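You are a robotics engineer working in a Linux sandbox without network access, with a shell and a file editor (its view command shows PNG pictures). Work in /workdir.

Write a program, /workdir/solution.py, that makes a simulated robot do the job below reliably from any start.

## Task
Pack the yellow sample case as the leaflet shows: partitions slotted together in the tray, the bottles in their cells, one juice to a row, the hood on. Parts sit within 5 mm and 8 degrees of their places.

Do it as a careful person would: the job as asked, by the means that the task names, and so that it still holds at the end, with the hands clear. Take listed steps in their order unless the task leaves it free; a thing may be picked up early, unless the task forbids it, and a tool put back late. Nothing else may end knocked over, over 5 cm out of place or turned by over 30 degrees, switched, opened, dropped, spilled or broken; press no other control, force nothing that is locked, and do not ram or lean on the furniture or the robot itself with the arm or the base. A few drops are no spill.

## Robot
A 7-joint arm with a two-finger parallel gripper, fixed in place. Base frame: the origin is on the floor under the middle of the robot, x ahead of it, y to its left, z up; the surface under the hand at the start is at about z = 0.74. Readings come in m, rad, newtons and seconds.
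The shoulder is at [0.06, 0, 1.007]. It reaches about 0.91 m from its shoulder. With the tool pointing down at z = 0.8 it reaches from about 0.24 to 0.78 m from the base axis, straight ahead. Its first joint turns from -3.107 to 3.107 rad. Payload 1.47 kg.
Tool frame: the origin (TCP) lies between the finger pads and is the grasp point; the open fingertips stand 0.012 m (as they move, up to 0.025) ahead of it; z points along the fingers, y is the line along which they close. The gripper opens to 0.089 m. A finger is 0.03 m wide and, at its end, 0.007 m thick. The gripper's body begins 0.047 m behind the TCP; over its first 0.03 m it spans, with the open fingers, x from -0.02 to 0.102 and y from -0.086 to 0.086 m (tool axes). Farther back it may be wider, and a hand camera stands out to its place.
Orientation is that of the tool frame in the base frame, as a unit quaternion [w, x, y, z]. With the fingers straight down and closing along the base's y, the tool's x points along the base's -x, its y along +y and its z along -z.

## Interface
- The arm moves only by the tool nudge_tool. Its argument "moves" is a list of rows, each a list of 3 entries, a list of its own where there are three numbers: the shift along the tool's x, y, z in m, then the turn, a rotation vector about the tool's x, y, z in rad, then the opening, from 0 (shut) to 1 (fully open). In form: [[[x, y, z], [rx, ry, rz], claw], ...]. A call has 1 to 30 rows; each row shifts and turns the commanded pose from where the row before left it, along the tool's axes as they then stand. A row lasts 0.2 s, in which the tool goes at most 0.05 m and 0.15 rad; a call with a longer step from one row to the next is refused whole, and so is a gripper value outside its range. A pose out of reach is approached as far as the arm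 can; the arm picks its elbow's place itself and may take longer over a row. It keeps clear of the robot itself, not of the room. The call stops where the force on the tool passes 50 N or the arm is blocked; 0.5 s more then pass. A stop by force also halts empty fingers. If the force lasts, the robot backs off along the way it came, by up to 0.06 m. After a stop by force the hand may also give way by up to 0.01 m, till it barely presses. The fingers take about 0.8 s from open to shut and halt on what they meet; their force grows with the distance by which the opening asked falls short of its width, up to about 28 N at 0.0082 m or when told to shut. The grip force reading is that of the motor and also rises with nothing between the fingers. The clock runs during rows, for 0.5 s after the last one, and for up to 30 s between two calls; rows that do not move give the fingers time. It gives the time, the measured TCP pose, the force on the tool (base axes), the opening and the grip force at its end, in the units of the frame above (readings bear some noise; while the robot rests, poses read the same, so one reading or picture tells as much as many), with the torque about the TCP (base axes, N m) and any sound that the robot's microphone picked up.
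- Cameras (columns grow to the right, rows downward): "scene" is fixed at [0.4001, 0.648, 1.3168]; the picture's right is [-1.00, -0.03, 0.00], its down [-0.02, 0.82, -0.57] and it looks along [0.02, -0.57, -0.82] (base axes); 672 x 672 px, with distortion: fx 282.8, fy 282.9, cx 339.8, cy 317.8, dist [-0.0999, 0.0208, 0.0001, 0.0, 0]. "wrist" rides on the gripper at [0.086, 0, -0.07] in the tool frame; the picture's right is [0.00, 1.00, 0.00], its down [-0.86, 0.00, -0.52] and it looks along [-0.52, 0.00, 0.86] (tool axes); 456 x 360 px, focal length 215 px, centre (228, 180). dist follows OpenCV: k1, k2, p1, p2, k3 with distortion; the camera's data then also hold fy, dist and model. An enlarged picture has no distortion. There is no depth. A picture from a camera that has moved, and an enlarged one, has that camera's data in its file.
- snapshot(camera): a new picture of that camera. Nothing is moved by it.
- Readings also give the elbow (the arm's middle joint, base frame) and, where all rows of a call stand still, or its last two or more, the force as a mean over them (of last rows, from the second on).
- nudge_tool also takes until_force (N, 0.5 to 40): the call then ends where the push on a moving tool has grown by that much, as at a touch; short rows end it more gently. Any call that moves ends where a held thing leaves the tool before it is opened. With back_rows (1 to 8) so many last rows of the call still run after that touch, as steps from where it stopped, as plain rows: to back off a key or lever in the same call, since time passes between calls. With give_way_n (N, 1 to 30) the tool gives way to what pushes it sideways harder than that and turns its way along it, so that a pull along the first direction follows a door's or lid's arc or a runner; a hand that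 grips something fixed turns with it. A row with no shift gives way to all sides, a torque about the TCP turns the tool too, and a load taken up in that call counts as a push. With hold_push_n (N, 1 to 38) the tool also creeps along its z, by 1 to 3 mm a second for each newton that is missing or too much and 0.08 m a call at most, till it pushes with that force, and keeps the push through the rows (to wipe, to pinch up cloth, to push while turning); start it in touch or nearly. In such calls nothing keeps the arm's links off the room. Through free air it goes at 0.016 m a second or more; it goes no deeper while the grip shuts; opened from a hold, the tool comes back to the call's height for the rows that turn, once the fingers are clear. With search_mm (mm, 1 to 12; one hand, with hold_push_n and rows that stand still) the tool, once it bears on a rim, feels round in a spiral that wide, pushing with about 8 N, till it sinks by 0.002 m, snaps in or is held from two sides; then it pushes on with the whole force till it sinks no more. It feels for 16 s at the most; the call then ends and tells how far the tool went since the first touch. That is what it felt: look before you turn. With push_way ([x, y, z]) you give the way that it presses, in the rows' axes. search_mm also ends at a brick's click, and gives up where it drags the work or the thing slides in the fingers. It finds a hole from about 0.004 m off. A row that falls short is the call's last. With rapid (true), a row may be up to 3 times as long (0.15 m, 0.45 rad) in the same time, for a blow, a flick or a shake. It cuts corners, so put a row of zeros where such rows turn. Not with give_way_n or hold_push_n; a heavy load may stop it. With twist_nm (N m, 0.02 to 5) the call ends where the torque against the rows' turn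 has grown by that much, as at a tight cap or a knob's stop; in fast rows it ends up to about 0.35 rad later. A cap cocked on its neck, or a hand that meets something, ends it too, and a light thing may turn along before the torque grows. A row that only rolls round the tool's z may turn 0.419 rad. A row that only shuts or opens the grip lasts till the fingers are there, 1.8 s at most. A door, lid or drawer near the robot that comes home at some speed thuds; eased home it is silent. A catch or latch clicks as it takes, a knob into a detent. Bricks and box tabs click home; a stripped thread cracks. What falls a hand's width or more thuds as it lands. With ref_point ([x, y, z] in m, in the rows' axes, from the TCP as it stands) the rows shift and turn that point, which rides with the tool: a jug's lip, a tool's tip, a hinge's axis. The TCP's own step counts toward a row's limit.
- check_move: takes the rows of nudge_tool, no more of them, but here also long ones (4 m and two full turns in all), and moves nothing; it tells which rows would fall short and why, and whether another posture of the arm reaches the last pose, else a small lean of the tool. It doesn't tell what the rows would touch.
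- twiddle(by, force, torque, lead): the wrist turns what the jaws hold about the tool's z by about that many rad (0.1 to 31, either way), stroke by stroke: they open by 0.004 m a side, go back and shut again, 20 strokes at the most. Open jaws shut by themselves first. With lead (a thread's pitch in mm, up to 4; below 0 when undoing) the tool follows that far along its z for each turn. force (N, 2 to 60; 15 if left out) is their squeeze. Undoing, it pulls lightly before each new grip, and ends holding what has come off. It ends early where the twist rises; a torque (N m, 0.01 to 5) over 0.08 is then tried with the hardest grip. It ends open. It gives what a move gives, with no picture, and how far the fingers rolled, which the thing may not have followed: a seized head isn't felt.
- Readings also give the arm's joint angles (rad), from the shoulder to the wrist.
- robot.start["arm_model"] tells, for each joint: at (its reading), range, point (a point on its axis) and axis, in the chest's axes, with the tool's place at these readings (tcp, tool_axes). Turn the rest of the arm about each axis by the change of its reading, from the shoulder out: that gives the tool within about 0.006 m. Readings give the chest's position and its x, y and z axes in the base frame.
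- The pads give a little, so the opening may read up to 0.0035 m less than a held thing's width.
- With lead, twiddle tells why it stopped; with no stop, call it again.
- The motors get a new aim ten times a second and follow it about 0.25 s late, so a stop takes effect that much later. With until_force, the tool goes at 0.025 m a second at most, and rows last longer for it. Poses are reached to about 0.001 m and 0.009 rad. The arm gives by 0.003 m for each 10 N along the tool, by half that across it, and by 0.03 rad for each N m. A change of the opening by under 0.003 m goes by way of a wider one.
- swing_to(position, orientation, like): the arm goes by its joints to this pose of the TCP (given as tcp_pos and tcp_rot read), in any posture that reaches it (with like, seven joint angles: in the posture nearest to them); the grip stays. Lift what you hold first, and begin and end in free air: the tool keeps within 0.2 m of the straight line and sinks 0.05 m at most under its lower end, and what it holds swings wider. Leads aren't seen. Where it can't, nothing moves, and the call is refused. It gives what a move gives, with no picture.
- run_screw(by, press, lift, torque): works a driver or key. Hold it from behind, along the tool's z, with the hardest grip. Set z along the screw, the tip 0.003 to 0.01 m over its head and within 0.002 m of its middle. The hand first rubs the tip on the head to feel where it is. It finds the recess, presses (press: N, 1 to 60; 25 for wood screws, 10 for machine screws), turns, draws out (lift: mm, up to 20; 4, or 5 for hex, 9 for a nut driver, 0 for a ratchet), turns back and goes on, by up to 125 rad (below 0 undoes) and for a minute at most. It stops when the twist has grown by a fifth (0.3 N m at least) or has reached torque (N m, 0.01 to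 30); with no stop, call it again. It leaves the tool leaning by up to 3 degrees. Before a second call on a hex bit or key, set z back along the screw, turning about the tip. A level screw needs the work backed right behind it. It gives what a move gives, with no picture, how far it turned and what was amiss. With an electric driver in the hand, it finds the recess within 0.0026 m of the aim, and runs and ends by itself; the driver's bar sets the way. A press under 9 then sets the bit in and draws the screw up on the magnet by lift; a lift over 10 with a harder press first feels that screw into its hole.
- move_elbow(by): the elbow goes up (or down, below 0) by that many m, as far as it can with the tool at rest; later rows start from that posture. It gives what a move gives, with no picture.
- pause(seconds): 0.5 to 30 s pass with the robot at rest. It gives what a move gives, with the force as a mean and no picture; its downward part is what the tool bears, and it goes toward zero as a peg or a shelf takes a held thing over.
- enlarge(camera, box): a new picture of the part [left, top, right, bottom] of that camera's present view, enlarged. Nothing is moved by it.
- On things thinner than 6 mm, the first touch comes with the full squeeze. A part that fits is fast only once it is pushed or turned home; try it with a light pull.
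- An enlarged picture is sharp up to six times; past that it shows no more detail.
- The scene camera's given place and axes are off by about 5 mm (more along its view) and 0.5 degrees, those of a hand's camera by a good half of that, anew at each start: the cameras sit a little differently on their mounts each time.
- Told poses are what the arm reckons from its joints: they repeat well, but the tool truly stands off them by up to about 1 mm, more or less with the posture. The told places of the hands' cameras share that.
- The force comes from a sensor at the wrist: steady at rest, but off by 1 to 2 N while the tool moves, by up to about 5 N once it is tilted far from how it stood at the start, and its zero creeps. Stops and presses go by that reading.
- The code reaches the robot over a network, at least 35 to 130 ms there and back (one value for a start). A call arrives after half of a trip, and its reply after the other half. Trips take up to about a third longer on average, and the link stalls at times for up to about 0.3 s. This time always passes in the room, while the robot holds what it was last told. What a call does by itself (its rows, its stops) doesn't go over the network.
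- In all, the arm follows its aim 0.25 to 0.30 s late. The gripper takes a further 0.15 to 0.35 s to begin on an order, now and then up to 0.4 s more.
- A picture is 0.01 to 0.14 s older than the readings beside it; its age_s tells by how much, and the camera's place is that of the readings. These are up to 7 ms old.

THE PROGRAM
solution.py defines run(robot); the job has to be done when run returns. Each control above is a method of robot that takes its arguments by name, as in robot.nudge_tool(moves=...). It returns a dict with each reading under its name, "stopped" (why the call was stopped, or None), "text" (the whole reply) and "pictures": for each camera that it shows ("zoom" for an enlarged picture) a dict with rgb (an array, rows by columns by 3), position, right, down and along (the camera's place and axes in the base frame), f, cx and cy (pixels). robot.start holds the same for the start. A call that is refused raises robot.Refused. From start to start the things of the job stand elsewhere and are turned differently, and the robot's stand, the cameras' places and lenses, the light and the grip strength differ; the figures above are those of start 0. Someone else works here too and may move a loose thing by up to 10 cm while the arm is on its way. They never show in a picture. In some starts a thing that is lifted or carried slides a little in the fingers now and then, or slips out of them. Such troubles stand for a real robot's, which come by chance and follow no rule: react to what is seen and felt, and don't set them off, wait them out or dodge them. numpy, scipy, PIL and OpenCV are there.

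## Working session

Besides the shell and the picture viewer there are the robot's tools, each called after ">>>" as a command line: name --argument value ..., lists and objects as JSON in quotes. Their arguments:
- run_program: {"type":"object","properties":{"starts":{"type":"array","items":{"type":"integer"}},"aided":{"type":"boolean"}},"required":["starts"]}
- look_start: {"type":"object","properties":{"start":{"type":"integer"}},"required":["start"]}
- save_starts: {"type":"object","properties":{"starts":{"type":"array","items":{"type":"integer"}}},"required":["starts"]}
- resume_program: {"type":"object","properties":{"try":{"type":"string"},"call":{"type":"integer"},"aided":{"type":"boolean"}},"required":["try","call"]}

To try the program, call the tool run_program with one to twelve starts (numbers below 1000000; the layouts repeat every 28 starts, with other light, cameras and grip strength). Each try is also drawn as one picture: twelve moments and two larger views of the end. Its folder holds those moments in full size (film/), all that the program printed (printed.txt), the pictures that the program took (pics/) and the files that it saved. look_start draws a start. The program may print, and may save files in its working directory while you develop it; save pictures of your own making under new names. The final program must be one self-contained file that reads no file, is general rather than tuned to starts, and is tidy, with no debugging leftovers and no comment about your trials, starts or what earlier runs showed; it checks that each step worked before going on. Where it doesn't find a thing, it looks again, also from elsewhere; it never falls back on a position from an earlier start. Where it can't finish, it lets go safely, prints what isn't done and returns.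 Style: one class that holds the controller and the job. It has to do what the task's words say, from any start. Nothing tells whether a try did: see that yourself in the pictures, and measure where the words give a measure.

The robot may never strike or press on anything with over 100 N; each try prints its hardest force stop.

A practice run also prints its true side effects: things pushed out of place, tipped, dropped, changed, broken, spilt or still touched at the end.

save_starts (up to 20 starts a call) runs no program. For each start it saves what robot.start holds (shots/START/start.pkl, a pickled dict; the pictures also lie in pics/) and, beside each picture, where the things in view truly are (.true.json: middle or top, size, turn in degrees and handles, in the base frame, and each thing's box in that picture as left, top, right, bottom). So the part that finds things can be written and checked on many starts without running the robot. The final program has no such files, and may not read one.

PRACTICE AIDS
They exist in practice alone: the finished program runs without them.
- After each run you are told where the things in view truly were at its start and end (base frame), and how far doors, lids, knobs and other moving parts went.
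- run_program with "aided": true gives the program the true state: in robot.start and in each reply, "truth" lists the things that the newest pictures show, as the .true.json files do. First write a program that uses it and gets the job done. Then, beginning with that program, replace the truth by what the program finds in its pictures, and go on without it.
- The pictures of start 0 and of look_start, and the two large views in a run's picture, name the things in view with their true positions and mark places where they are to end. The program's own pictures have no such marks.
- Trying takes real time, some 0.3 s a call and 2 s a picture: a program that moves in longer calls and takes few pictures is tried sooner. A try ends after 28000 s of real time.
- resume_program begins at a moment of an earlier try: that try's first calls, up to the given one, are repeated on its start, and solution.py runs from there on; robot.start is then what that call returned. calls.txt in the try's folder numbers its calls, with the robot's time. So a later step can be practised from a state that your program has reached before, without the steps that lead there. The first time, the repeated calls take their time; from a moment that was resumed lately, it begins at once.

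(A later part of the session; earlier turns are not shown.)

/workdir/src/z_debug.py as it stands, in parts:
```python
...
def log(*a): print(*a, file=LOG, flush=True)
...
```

View /workdir/start0/pics/000_scene.png

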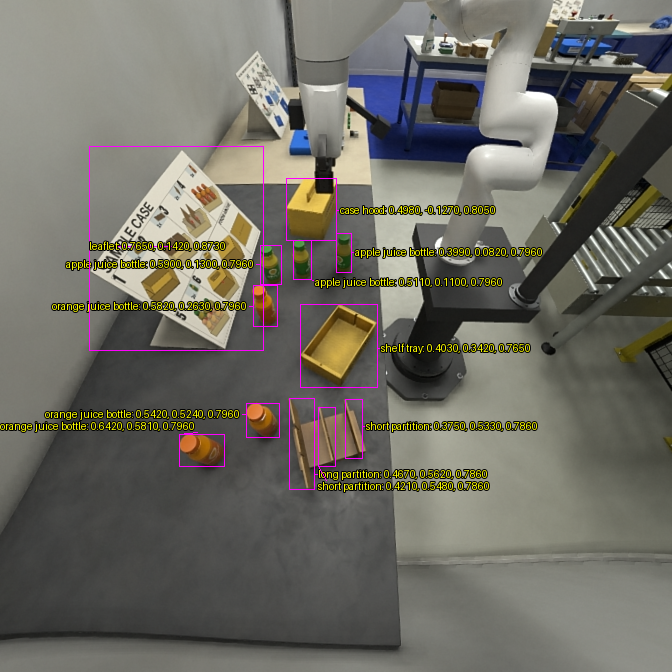

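```bash
cd /workdir && cat runs/016_start107/log.txt | cut -c1-170
```

```text
   t3 ['out of reach, approached as far as the arm can: row 1'] [ 421.2  303.9 1086.3] [ 0.   0.  -0.3]
SURVEY [0, 1, 2, 3, 4, 5, 6] ['y 0.92', 'y 0.74', 'b 0.82', 'o 0.89', 'o 0.29', 'o 0.84', 'o 0.29', 'o 0.81', 'o 0.00', 'g 0.57', 'g 0.00', 'g 0.57', 'g 0.00', 'g 0.54', 
   [('tray', [564, 233], np.False_), ('holde', [463, 510], np.False_), ('long ', [501, 539], np.False_), ('short', [463, 510], np.False_), ('short', [424, 481], np.False_
  f0 t51 tray  [7, 8, 9, 10] 0.95 d [ 4.1 -1.5  0. ] [ 0.  0. -3.] ERR [-0.9  0.2  0. ] yaw -0.2 tilt 0.0/0
  f1 t51 tray  [7, 8, 9, 10] 0.95 d [0. 0. 0.] [0. 0. 0.] ERR [-0.9  0.2  0. ] yaw -0.2 tilt 0.0/0
  f2 t51 tray  [7] 0.96 d [-0.1  0.   0. ] [0. 0. 0.] ERR [-0.9  0.3  0. ] yaw -0.2 tilt 0.0/0
  f3 t51 tray  [8] 1.00 d [ 0.2 -0.   0. ] [0. 0. 0.] ERR [-0.8  0.3  0. ] yaw -0.2 tilt 0.0/0
  f4 t51 tray  [9] 1.00 d [-0.1  0.1  0. ] [0. 0. 0.] ERR [-0.8  0.3  0. ] yaw -0.2 tilt 0.0/0
  f5 t51 tray  [10] 0.89 d [-0.1 -0.4  0. ] [ 0.  0. -0.] ERR [-0.9 -0.1  0. ] yaw -0.2 tilt 0.0/0
MOUNT [-2.8 -1.   5.3] [ 9.6  0.3 -0.4]
PACK long partition t51
  f6 t60 holder  [11, 12] 0.81 d [0.5 2.8 0. ] [0.  0.  0.1] ERR [ 0.6 -0.3  0. ] yaw 0.3 tilt 0.0/0
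  f7 t60 short partition  [11, 12] 0.92 d [-0.1 -0.2  0. ] [-2.2  0.  -0.1] ERR [-0.1  0.2  0. ] yaw 0.2 tilt 2.2/2
  f8 t60 short partition  [11, 12] 0.95 d [ 0.1 -0.4 -0.1] [-2.3  0.1 -0.1] ERR [ 0.  -0.1 -0.1] yaw 0.2 tilt 2.3/2
  f9 t60 long partition  [11, 12] 0.87 d [-0.1 -0.2  0.1] [-2.3  0.1 -0. ] ERR [0.  0.4 0.1] yaw 0.2 tilt 2.3/2
  grasp long partition lean 0 roll -1.34 stretch 0.625 w 2.7 [0.764, 1.016, 0.244, 0.935, -0.22, 1.215, -1.255]
  f10 t79 long partition HELD [13, 14] 0.97 d [-0.2 -0.1  0. ] [ 0.1  0.  -0. ] ERR [-0.2  0.   0.5] yaw -0.1 tilt 0.2/0
  f11 t79 tray  [13, 14] 1.00 d [0.2 0.4 0. ] [0.  0.  0.1] ERR [-0.7  0.2  0. ] yaw -0.1 tilt 0.0/0
   at [-0.2 -0.3 58.6] yaw 0.01 tilt 0.19 F [-0.3  0.  -0.1]
  f12 t82 long partition HELD [15, 16] 0.95 d [ 0.1 -0.1 -0.8] [ 0.  -0.1  0.1] ERR [-0.9  0.  -1.2] yaw -0.0 tilt 0.2/0
  f13 t82 tray  [15, 16] 0.91 d [-0.3 -0.3  0. ] [ 0.  0. -0.] ERR [-1.  -0.1  0. ] yaw -0.1 tilt 0.0/0
   at [ 0.1  0.9 52. ] yaw 0.09 tilt 0.40 F [ 0.1  0.  -0.2]
   at [ 0.6 -0.9 52. ] yaw -0.42 tilt 0.19 F [ 0.1  0.1 -0.1]
   at [-0.5  0.4 43.2] yaw 0.09 tilt 0.53 F [-0.1 -0.2  0.2]
  lower_in True left -1.1 [ 0.5 -0.4  1.9]
  f14 t98 tray  [17] 0.91 d [ 0.1 -0.1  0. ] [0. 0. 0.] ERR [-0.1  0.4  0. ] yaw -0.1 tilt 0.0/0
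  f15 t98 long partition  [17] 0.84 d [ 0.6  0.8 -0.1] [ 0.4  0.2 -0.1] ERR [-0.2  0.2 -0.1] yaw -0.2 tilt 0.5/0
PACK short partition t98
  f16 t108 holder  [18, 19] 0.78 d [ 0.3 -0.8  0. ] [0.  0.  0.3] ERR [ 0.1 -0.6  0. ] yaw -0.4 tilt 0.0/0
  f17 t108 short partition  [18, 19] 0.93 d [-0.  -0.2  0.1] [ 1.9 -0.  -0. ] ERR [ 0.7 -0.1  0.1] yaw -0.4 tilt 1.9/2
  f18 t108 short partition  [18, 19] 0.88 d [-0.1  0.3  0.1] [ 2.4 -0.   0. ] ERR [0.4 0.2 0.1] yaw -0.4 tilt 2.4/2
  grasp short partition lean 0 roll -1.36 stretch 0.575 w 2.7 [0.684, 0.775, 0.255, 1.363, -0.199, 1.033, -1.255]
  f19 t129 short partition HELD [20, 21] 0.98 d [-0.2 -0.1 -1.8] [0.1 0.3 0.1] ERR [-1.2  0.2 -1. ] yaw -0.3 tilt 0.4/0
  f20 t129 tray  [20, 21] 0.92 d [0.2 0.7 0. ] [0.  0.  0.1] ERR [0.1 1.2 0. ] yaw 0.0 tilt 0.0/0
   at [-0.3  0.2 91.8] yaw 0.15 tilt 0.17 F [-0.1 -0.1 -0.1]
  f21 t131 short partition HELD [22, 23] 0.98 d [0.1 0.  0.2] [ 0. -0. -0.] ERR [-1.1  0.   0. ] yaw 0.2 tilt 0.2/0
  f22 t131 tray  [22, 23] 0.96 d [ 0.2 -0.2  0. ] [ 0.   0.  -0.2] ERR [0.3 0.9 0. ] yaw -0.1 tilt 0.0/0
   at [-0.3 -0.1 85.3] yaw -0.20 tilt 0.15 F [0.2 0.  0. ]
   at [ 0.1 -0.2 84.7] yaw 0.31 tilt 0.49 F [ 0.   0.  -0.1]
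   at [ 0.1 -0.  75.9] yaw -0.20 tilt 0.50 F [-0.2  0.  -0.2]
   at [ 0.3  0.2 43.7] yaw -0.20 tilt 0.15 F [ 0.  -0.2  0. ]
  lower_in True left -0.4 [0.  0.  0.9]
  f23 t151 tray  [24] 0.94 d [-0.  -0.1  0. ] [0.  0.  0.1] ERR [0.3 0.9 0. ] yaw -0.0 tilt 0.0/0
  f24 t151 short partition  [24] 0.97 d [ 0.1 -1.  -0.4] [-0.   0.2  0. ] ERR [ 0.2  0.2 -0.4] yaw -0.0 tilt 0.2/0
PACK short partition t151
  f25 t163 holder  [25, 26] 0.84 d [-0.1 -0.2  0. ] [ 0.   0.  -0.1] ERR [-0.  -0.7  0. ] yaw 0.5 tilt 0.0/0
  f26 t163 short partition  [25, 26] 0.87 d [-0.   0.   0.2] [ 1.9 -0.   0.1] ERR [ 0.5 -0.   0.2] yaw 0.5 tilt 1.9/2
  grasp short partition lean 0 roll -1.34 stretch 0.526 w 2.7 [0.688, 0.6, 0.234, 1.655, -0.164, 0.902, -1.243]
  f27 t184 short partition HELD [27, 28] 0.98 d [-0.4 -0.  -0.6] [0.1 0.2 0. ] ERR [-1.3 -0.3 -0.7] yaw -0.2 tilt 0.3/0
  f28 t184 tray  [27, 28] 0.90 d [0.2 0.3 0. ] [ 0.   0.  -0.2] ERR [0.5 1.2 0. ] yaw -0.2 tilt 0.0/0
   at [-0.6  0.5 92.2] yaw -0.04 tilt 0.28 F [ 0.1  0.2 -0.1]
  f29 t186 short partition HELD [29, 30] 0.99 d [-0.  -0.  -0.1] [-0.  0. -0.] ERR [-0.4  0.1  0.1] yaw -0.2 tilt 0.3/0
  f30 t186 tray  [29, 30] 0.96 d [-0.3 -0.7  0. ] [ 0.   0.  -0.1] ERR [0.2 0.5 0. ] yaw -0.3 tilt 0.0/0
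   at [ 0.6 -0.9 84.6] yaw 0.03 tilt 0.31 F [-0.1  0.1  0. ]
   at [-0.1  0.6 85. ] yaw 0.03 tilt 0.28 F [ 0.1  0.1 -0.1]
   at [-0.1  0.1 76.5] yaw 0.03 tilt 0.17 F [ 0.   0.  -0.1]
   at [-0.5 -0.5 43.7] yaw 0.03 tilt 0.31 F [ 0.3  0.2 -0.1]
  lower_in True left -0.4 [-0.6  0.   2.5]
  f31 t207 tray  [31] 0.95 d [-0.3  0.8  0. ] [0.  0.  0.1] ERR [-0.2  1.3  0. ] yaw -0.1 tilt 0.0/0
  f32 t207 short partition  [31] 0.98 d [-0.2 -0.2 -0.4] [-0.  -0.2 -0.6] ERR [ 0.7  0.1 -0.4] yaw 0.3 tilt 0.2/0
PACK orange bottle t207
  f33 t216 orange bottle  [32] 0.82 d [-9.   6.2  0. ] [ 0.  0. -0.] ERR [-0.2 -0.4  0. ] yaw 0.0 tilt 0.0/0
  grasp orange bottle lean 18 roll 0.00 stretch 0.630 w 27.5 [0.7, 1.038, 0.024, 0.883, -0.03, 0.906, 0.014]
  f34 t232 orange bottle HELD [33] 0.82 d [ 0.6 -0.6 -0.4] [-0.3 -0.5 -0.1] ERR [-0.7  0.5 -0.7] yaw 0.0 tilt 0.4/0
  f35 t232 tray  [33] 0.98 d [ 0.3 -0.5  0. ] [ 0.  0. -0.] ERR [0.1 0.7 0. ] yaw -0.2 tilt 0.0/0
   at [-0.5 -0.4 92. ] yaw -25.66 tilt 0.31 F [-0.2 -0.2 -1.4]
  f36 t234 orange bottle HELD [34] 0.80 d [-0.1  0.3 -0.1] [0.2 0.  0.1] ERR [-0.7 -0.  -1.1] yaw 0.0 tilt 0.1/0
  f37 t234 tray  [34] 0.99 d [-0.4 -0.3 -0. ] [ 0.  0. -0.] ERR [-0.3  0.5 -0. ] yaw -0.2 tilt 0.0/0
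   at [-0.  -0.3 85. ] yaw -26.15 tilt 0.11 F [ 0.   0.  -1.2]
   at [-0.4  0.1 84.7] yaw -25.57 tilt 0.11 F [ 0.   0.1 -1.1]
   at [-0.  -0.4 76.4] yaw -26.15 tilt 0.02 F [-0.1  0.  -1.2]
   at [-0.4  1.  43.6] yaw -25.64 tilt 0.43 F [ 0.1 -0.1 -1.2]
  lower_in True left -0.8 [-0.5  0.   0.8]
  f38 t255 tray  [35] 0.98 d [0.1 0.  0. ] [ 0.  0. -0.] ERR [-0.2  0.5 -0. ] yaw -0.2 tilt 0.0/0
  f39 t255 orange bottle  [35] 0.77 d [ 2.8 -2.6 -0.8] [-1.3 -1.7  0. ] ERR [ 0.6 -1.3 -0.9] yaw 0.0 tilt 2.1/0
PACK orange bottle t255
  f40 t261 orange bottle  [36] 0.77 d [-4.3 -4.7  0. ] [ 0.  0. -0.] ERR [0.2 0.2 0. ] yaw 0.0 tilt 0.0/0
  grasp orange bottle lean 0 roll 0.01 stretch 0.557 w 27.5 [0.702, 0.632, -0.037, 1.484, 0.021, 1.021, -0.007]
  f41 t276 orange bottle HELD [37] 0.77 d [-0.2  0.3 -0.4] [ 0.3 -0.4 -0. ] ERR [-0.8 -0.4 -0.9] yaw 0.0 tilt 0.5/0
  f42 t276 tray  [37] 0.99 d [ 0.4 -0.   0. ] [0. 0. 0.] ERR [ 0.2  0.5 -0. ] yaw -0.2 tilt 0.0/0
   at [-0.   0.7 91.6] yaw -24.01 tilt 0.34 F [-0.3  0.2 -1.6]
  f43 t278 orange bottle HELD [38] 0.75 d [0.  0.  0.2] [ 0.1  0.1 -0. ] ERR [-0.1  0.1 -0.2] yaw 0.0 tilt 0.5/1
  f44 t278 tray  [38] 0.99 d [0.2 0.2 0. ] [0. 0. 0.] ERR [ 0.4  0.6 -0. ] yaw -0.1 tilt 0.0/0
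   at [ 0.  -0.1 85.1] yaw -23.57 tilt 0.10 F [-0.1  0.2 -1.2]
   at [ 0.  -0.1 85.1] yaw -23.57 tilt 0.10 F [-0.2  0.1 -1.2]
   at [ 0.  -0.3 77.3] yaw -23.57 tilt 0.10 F [-0.2  0.1 -1.4]
   at [-0.   0.1 43.3] yaw -23.57 tilt 0.10 F [-0.3  0.  -1.4]
   t293 ['stopped in row 5: the force on the tool changed by as much as was asked; the commanded pos'] [550.9 252.4 858.1] [-0.3  0.2  0. ]
  lower_in True left -0.3 [-0.3  0.2  0. ]
  f45 t298 tray  [39] 0.97 d [-0.2  0.   0. ] [0.  0.  0.1] ERR [ 0.3  0.7 -0. ] yaw -0.0 tilt 0.0/0
  f46 t298 orange bottle  [39] 0.83 d [ 0.9 -0.5 -1.1] [-0.5 -0.8 -0. ] ERR [-0.1  0.  -1.1] yaw 0.0 tilt 0.9/0
PACK orange bottle t298
  f47 t303 orange bottle  [40] 0.83 d [-5.6  4.6  0. ] [0. 0. 0.] ERR [0.3 0.  0. ] yaw 0.0 tilt 0.0/0
  grasp orange bottle lean 0 roll 0.00 stretch 0.360 w 27.5 [0.44, 0.016, -0.211, 2.375, 0.01, 0.747, -0.007]
  f48 t319 orange bottle HELD [41] 0.78 d [-0.1 -0.5  0.2] [-0.1 -0.1  0. ] ERR [ 0.1 -0.   0.1] yaw 0.0 tilt 0.5/1
  f49 t319 tray  [41] 0.99 d [ 0.3 -0.   0. ] [ 0.   0.  -0.1] ERR [ 0.6  0.6 -0. ] yaw -0.1 tilt 0.0/0
   at [ 0.4  0.1 92.5] yaw -22.04 tilt 0.29 F [-0.1  0.  -1.2]
  f50 t321 orange bottle HELD [42] 0.75 d [-0.2  0.1 -0.3] [ 0.1 -0.1 -0. ] ERR [-0.9  0.6  0.2] yaw 0.0 tilt 0.4/0
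  f51 t321 tray  [42] 0.97 d [-0.1  0.2  0. ] [ 0.   0.  -0.1] ERR [ 0.5  0.8 -0. ] yaw -0.3 tilt 0.0/0
   at [ 0.1 -0.4 85.1] yaw -21.89 tilt 0.11 F [ 0.  -0.2 -1.2]
   at [ 0.1 -0.4 85.1] yaw -21.89 tilt 0.11 F [ 0.  -0.1 -1.2]
   at [-0.4 -0.3 75.6] yaw -21.89 tilt 0.16 F [ 0.   0.  -1.2]
   at [ 0.1  0.7 43.7] yaw -21.78 tilt 0.16 F [-0.2 -0.1 -1.5]
   t337 ['stopped in row 5: the force on the tool changed by as much as was asked; the commanded pos'] [580.2 288.9 858.4] [-0.2 -0.1  0.3]
  lower_in True left -0.1 [-0.2 -0.1  0.3]
  f52 t342 tray  [43] 0.92 d [-0.1  0.   0. ] [0. 0. 0.] ERR [ 0.3  0.8 -0. ] yaw -0.2 tilt 0.0/0
  f53 t342 orange bottle  [43] 0.85 d [ 0.8 -0.5 -1. ] [-0.2 -0.8  0. ] ERR [-0.1 -0.2 -1. ] yaw 0.0 tilt 0.8/0
PACK apple bottle t342
  f54 t347 apple bottle  [44] 0.94 d [ 2.8 -5.1  0. ] [0. 0. 0.] ERR [ 0.7 -0.1  0. ] yaw 0.0 tilt 0.0/0
  grasp apple bottle lean 0 roll -0.01 stretch 0.611 w 27.5 [0.604, 0.866, -0.051, 1.086, 0.042, 1.19, -0.024]
  f55 t362 apple bottle HELD [45] 0.83 d [-0.2 -0.3 -0. ] [-0.  -0.1 -0. ] ERR [-0.4  0.4  0.2] yaw 0.0 tilt 0.2/0
  f56 t362 tray  [45] 0.81 d [-0.1  0.   0. ] [ 0.  0. -0.] ERR [ 0.2  0.8 -0. ] yaw -0.2 tilt 0.0/0
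   at [ 0.8 -0.7 91.9] yaw -30.37 tilt 0.30 F [-0.3  0.1 -1.6]
  f57 t364 apple bottle HELD [46] 0.86 d [ 0.   0.2 -0.2] [ 0.1 -0.2 -0. ] ERR [-0.4 -0.2 -0.3] yaw 0.0 tilt 0.5/0
  f58 t364 tray  [46] 0.83 d [ 0.1 -0.3  0. ] [0. 0. 0.] ERR [ 0.3  0.5 -0. ] yaw -0.2 tilt 0.0/0
   at [-0.6  0.4 85. ] yaw -30.39 tilt 0.33 F [-0.1  0.2 -1.5]
   at [-0.6  0.4 84.9] yaw -30.39 tilt 0.33 F [-0.2  0.2 -1.3]
   at [ 0.3 -0.9 75.6] yaw -30.39 tilt 0.38 F [-0.2  0.  -1.2]
   at [-0.2  0.1 43.5] yaw -30.39 tilt 0.21 F [-0.3 -0.1 -1.5]
   t380 ['stopped in row 6: the force on the tool changed by as much as was asked; the commanded pos'] [557.8 184.6 858.3] [-0.6  0.   0.2]
  lower_in True left 0.1 [-0.6  0.   0.2]
  f59 t385 tray  [47] 0.93 d [-0.2  0.6  0. ] [0.  0.  0.1] ERR [ 0.1  1.1 -0. ] yaw -0.1 tilt 0.0/0
  f60 t385 apple bottle  [47] 0.92 d [ 2.3 -1.7 -0.4] [-0.9 -1.2 -0. ] ERR [ 0.9  0.4 -0.4] yaw 0.0 tilt 1.5/0
PACK apple bottle t385
  f61 t390 apple bottle  [48] 0.88 d [-3.1  3.4  0. ] [0. 0. 0.] ERR [ 0.3 -0.7  0. ] yaw 0.0 tilt 0.0/0
  grasp apple bottle lean 0 roll -0.01 stretch 0.376 w 27.5 [0.635, 0.066, 0.003, 2.314, 0.01, 0.761, -0.012]
  f62 t405 apple bottle HELD [49] 0.81 d [ 0.5 -0.8  0. ] [-0.3 -0.1 -0. ] ERR [-0.3  0.8  0.1] yaw 0.0 tilt 0.4/1
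  f63 t405 tray  [49] 0.95 d [0.3 0.1 0. ] [ 0.   0.  -0.2] ERR [ 0.4  1.2 -0. ] yaw -0.3 tilt 0.0/0
   at [ 0.3 -1.  91.9] yaw -27.93 tilt 0.38 F [-0.3 -0.2 -1.4]
  f64 t407 apple bottle HELD [50] 0.83 d [0.1 0.  0.1] [-0.  0.  0.] ERR [-0.1 -0.3 -0. ] yaw 0.0 tilt 0.4/1
  f65 t407 tray  [50] 0.91 d [-0.  -0.4  0. ] [ 0.  0. -0.] ERR [ 0.4  0.8 -0. ] yaw -0.4 tilt 0.0/0
   at [ 0.2 -0.5 84.8] yaw -27.78 tilt 0.29 F [-0.2  0.  -1.3]
   at [-0.1  0.7 84.7] yaw -27.78 tilt 0.31 F [ 0.1 -0.2 -1.5]
   at [ 0.3 -0.5 75.5] yaw -27.67 tilt 0.40 F [-0.1  0.  -1.4]
   at [ 0.1  0.6 43.4] yaw -28.26 tilt 0.31 F [-0.1 -0.1 -1.6]
   t424 ['stopped in row 6: the force on the tool changed by as much as was asked; the commanded pos'] [585.6 220.6 857.8] [0.  0.2 0.1]
  lower_in True left 0.3 [0.  0.2 0.1]
  f66 t428 tray  [51] 0.97 d [-0.  -0.5  0. ] [0.  0.  0.1] ERR [ 0.4  0.4 -0. ] yaw -0.2 tilt 0.0/0
  f67 t428 apple bottle  [51] 0.92 d [ 0.9 -1.1 -0.2] [-0.8 -1.2  0. ] ERR [ 1.1 -0.1 -0.2] yaw 0.0 tilt 1.4/0
PACK apple bottle t428
  f68 t434 apple bottle  [52] 0.84 d [ 0.7 -5.8  0. ] [ 0.  0. -0.] ERR [0.6 0.2 0. ] yaw 0.0 tilt 0.0/0
  grasp apple bottle lean 0 roll 0.00 stretch 0.277 w 27.5 [0.429, -0.272, -0.194, 2.672, -0.079, 0.737, 0.061]
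  f69 t451 apple bottle HELD [53] 0.80 d [0.1 0.1 0.2] [0.1 0.1 0. ] ERR [ 0.2 -0.4  0.1] yaw 0.0 tilt 0.4/0
  f70 t451 tray  [53] 0.94 d [-0.3 -0.2  0. ] [ 0.   0.  -0.2] ERR [ 0.   0.1 -0. ] yaw -0.4 tilt 0.0/0
   at [ 0.8  0.9 91.5] yaw -26.07 tilt 0.35 F [-0.4  0.1 -1.3]
  f71 t455 apple bottle HELD [54] 0.83 d [0.  0.  0.2] [ 0.  0. -0.] ERR [0.1 0.4 0.7] yaw 0.0 tilt 0.4/0
  f72 t455 tray  [54] 0.94 d [-0.   0.9  0. ] [0. 0. 0.] ERR [ 0.  1. -0.] yaw -0.4 tilt 0.0/0
   at [-0.8 -0.4 84.9] yaw -26.07 tilt 0.34 F [-0.3  0.1 -1.3]
   at [ 0.7  0.6 85.1] yaw -25.38 tilt 0.39 F [-0.1  0.  -1.3]
   at [ 0.6 -0.1 76.3] yaw -25.85 tilt 0.19 F [-0.1  0.1 -1.3]
   at [-1.4  0.8 43.1] yaw -25.85 tilt 0.40 F [ 0.   0.  -1.4]
   t471 ['stopped in row 6: the force on the tool changed by as much as was asked; the commanded pos'] [615.2 256.8 858. ] [ 0.2  0.2 -0.3]
  lower_in True left 0.3 [ 0.2  0.2 -0.3]
  f73 t476 tray  [55] 0.81 d [ 0.5 -0.   0. ] [ 0.   0.  -0.1] ERR [ 0.5  1.  -0. ] yaw -0.5 tilt 0.0/0
  f74 t476 apple bottle  [55] 0.89 d [ 1.4 -0.8 -0.5] [-0.5 -0.9 -0. ] ERR [ 0.5  0.2 -0.5] yaw 0.0 tilt 1.0/0
PACK hood t476
  f75 t482 hood  [56] 0.83 d [6.  0.8 0. ] [ 0.   0.  -0.2] ERR [-1.1 -0.2  0.5] yaw 0.0 tilt 0.0/0
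  grasp hood lean 0 roll -0.06 stretch 0.429 w 6.1 [0.176, 0.197, -0.281, 2.103, 0.077, 0.85, -0.115]
  f76 t497 hood HELD [57, 58] 0.81 d [ 0.1  0.1 -2.4] [ 0.1  0.4 -0. ] ERR [ 0.   0.1 -1.9] yaw -0.4 tilt 0.3/0
  f77 t497 tray  [57, 58] 0.92 d [0.1 0.4 0. ] [0.  0.  0.3] ERR [ 0.5  1.4 -0. ] yaw -0.2 tilt 0.0/0
  f78 t499 hood HELD [59, 60] 0.92 d [-0.   0.1 -0.1] [ 0.1 -0.4  0. ] ERR [-0.5  0.8 -2.7] yaw -0.4 tilt 0.7/0
  f79 t499 tray  [59, 60] 0.93 d [-0.2 -0.3  0. ] [0. 0. 0.] ERR [ 0.4  1.1 -0. ] yaw -0.2 tilt 0.0/0
   at [ 0.  -0.3 70.3] yaw 0.25 tilt 0.09 F [-0.2  0.1 -0.2]
   at [-1.2 -0.3 70.1] yaw -0.26 tilt 0.47 F [-0.2  0.  -0.1]
   at [-0.3 -0.3 61. ] yaw -0.26 tilt 0.09 F [-0.2  0.3 -0.2]
   at [ 0.   0.3 27.5] yaw -0.26 tilt 0.06 F [ 0.  -0.1 -0.2]
  lower_in True left -1.7 [-0.5 -0.1  1. ]
  f80 t520 hood  [61] 0.98 d [-0.1 -0.6 -2. ] [ 0.   0.  -0.3] ERR [-0.5 -0.2 -2. ] yaw -0.4 tilt 0.0/0
```

View /workdir/runs/016_start107/film.png

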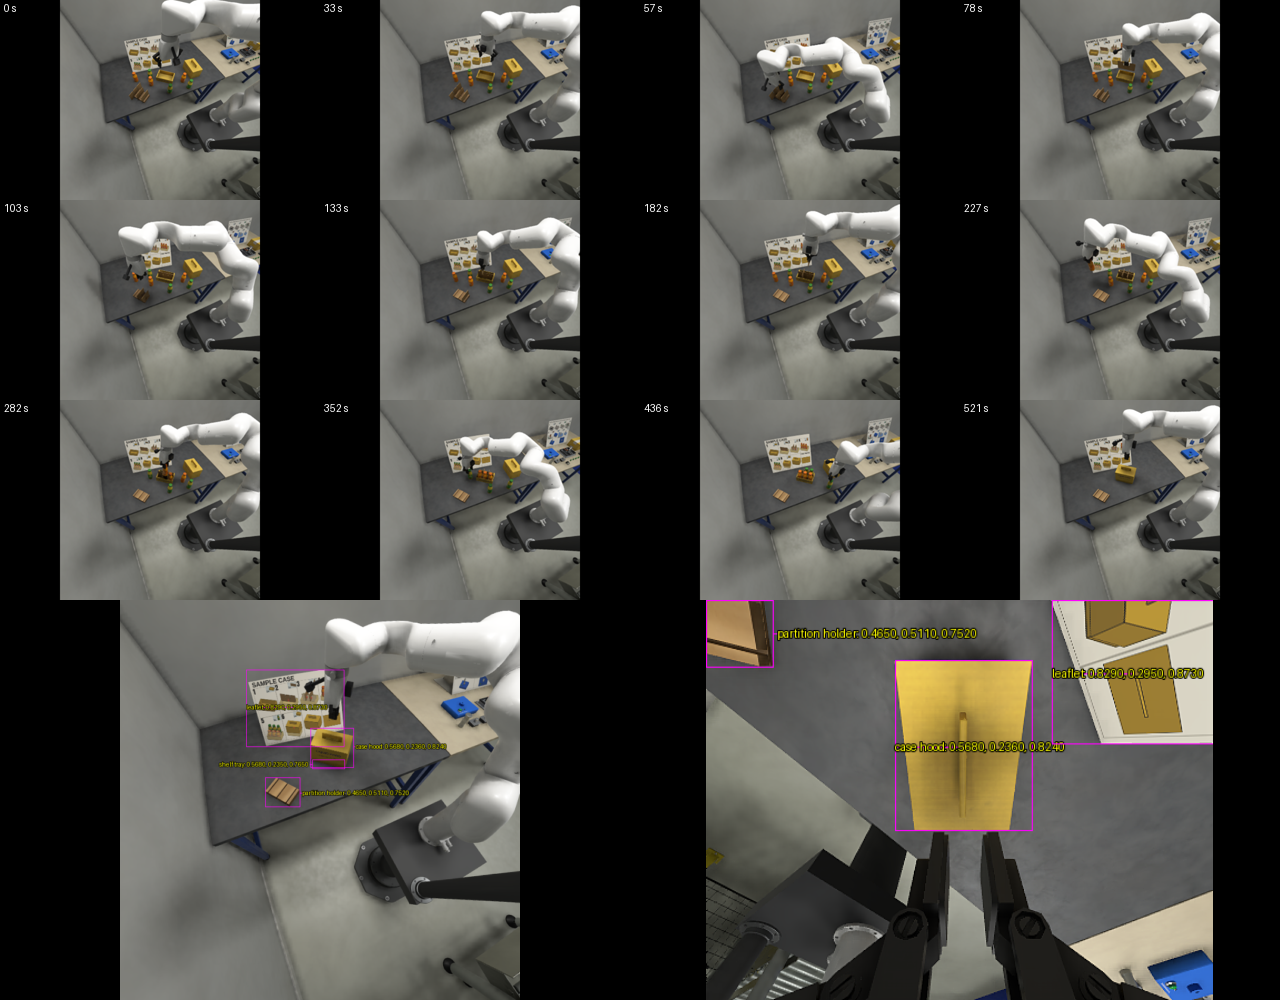

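```bash
cd /workdir && cat > dev/sum.py <<'EOF'
import sys,glob,re
for d in sorted(glob.glob(f'/workdir/runs/{sys.argv[1]}*')):
    try: L=open(d+'/log.txt').read().split('\n')
    except Exception: print(d,'no log'); continue
    print('==',d.split('/')[-1],'layout',int(d.split('start')[-1])%28, [l for l in L if l.startswith('MOUNT')][:1])
    cur=''; low={}
    for i,l in enumerate(L):
        if l.startswith('PACK'): cur=l[5:]
        if l.startswith(('TROUBLE','NOTE')) or 'lower_in False' in l or 'sound' in l or 'out of reach' in l and 't3 ' not in l: print('  ',i,cur,'|',l.strip()[:190])
        m=re.match(r'  (f\d+) t\d+ (\D+?) (HELD)? ?\[[\d, ]+\] ([\d.]+) d',l)
        if m:
            k=m[2].strip()[:5]+('H' if m[3] else ''); low[k]=min(low.get(k,(9,'')),(float(m[4]),m[1]))
            e=re.search(r'ERR \[(.*?)\] yaw (\S+) tilt (\S+)/(\d+)',l)
            if e:
                v=[float(x) for x in e[1].split()]
                if max(abs(v[0]),abs(v[1]))>2.5 or abs(v[2])>4 or abs(float(e[2]))>1.3 or abs(float(e[3])-int(e[4]))>2.5: print('   ERR',l.strip()[:150])
    print('   low',' '.join(f'{k}:{v[0]:.2f}({v[1]})' for k,v in low.items() if v[0]<.72))
EOF
python dev/sum.py 016
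```

```text
== 016_start107 layout 23 ['MOUNT [-2.8 -1.   5.3] [ 9.6  0.3 -0.4]']
   low 
```

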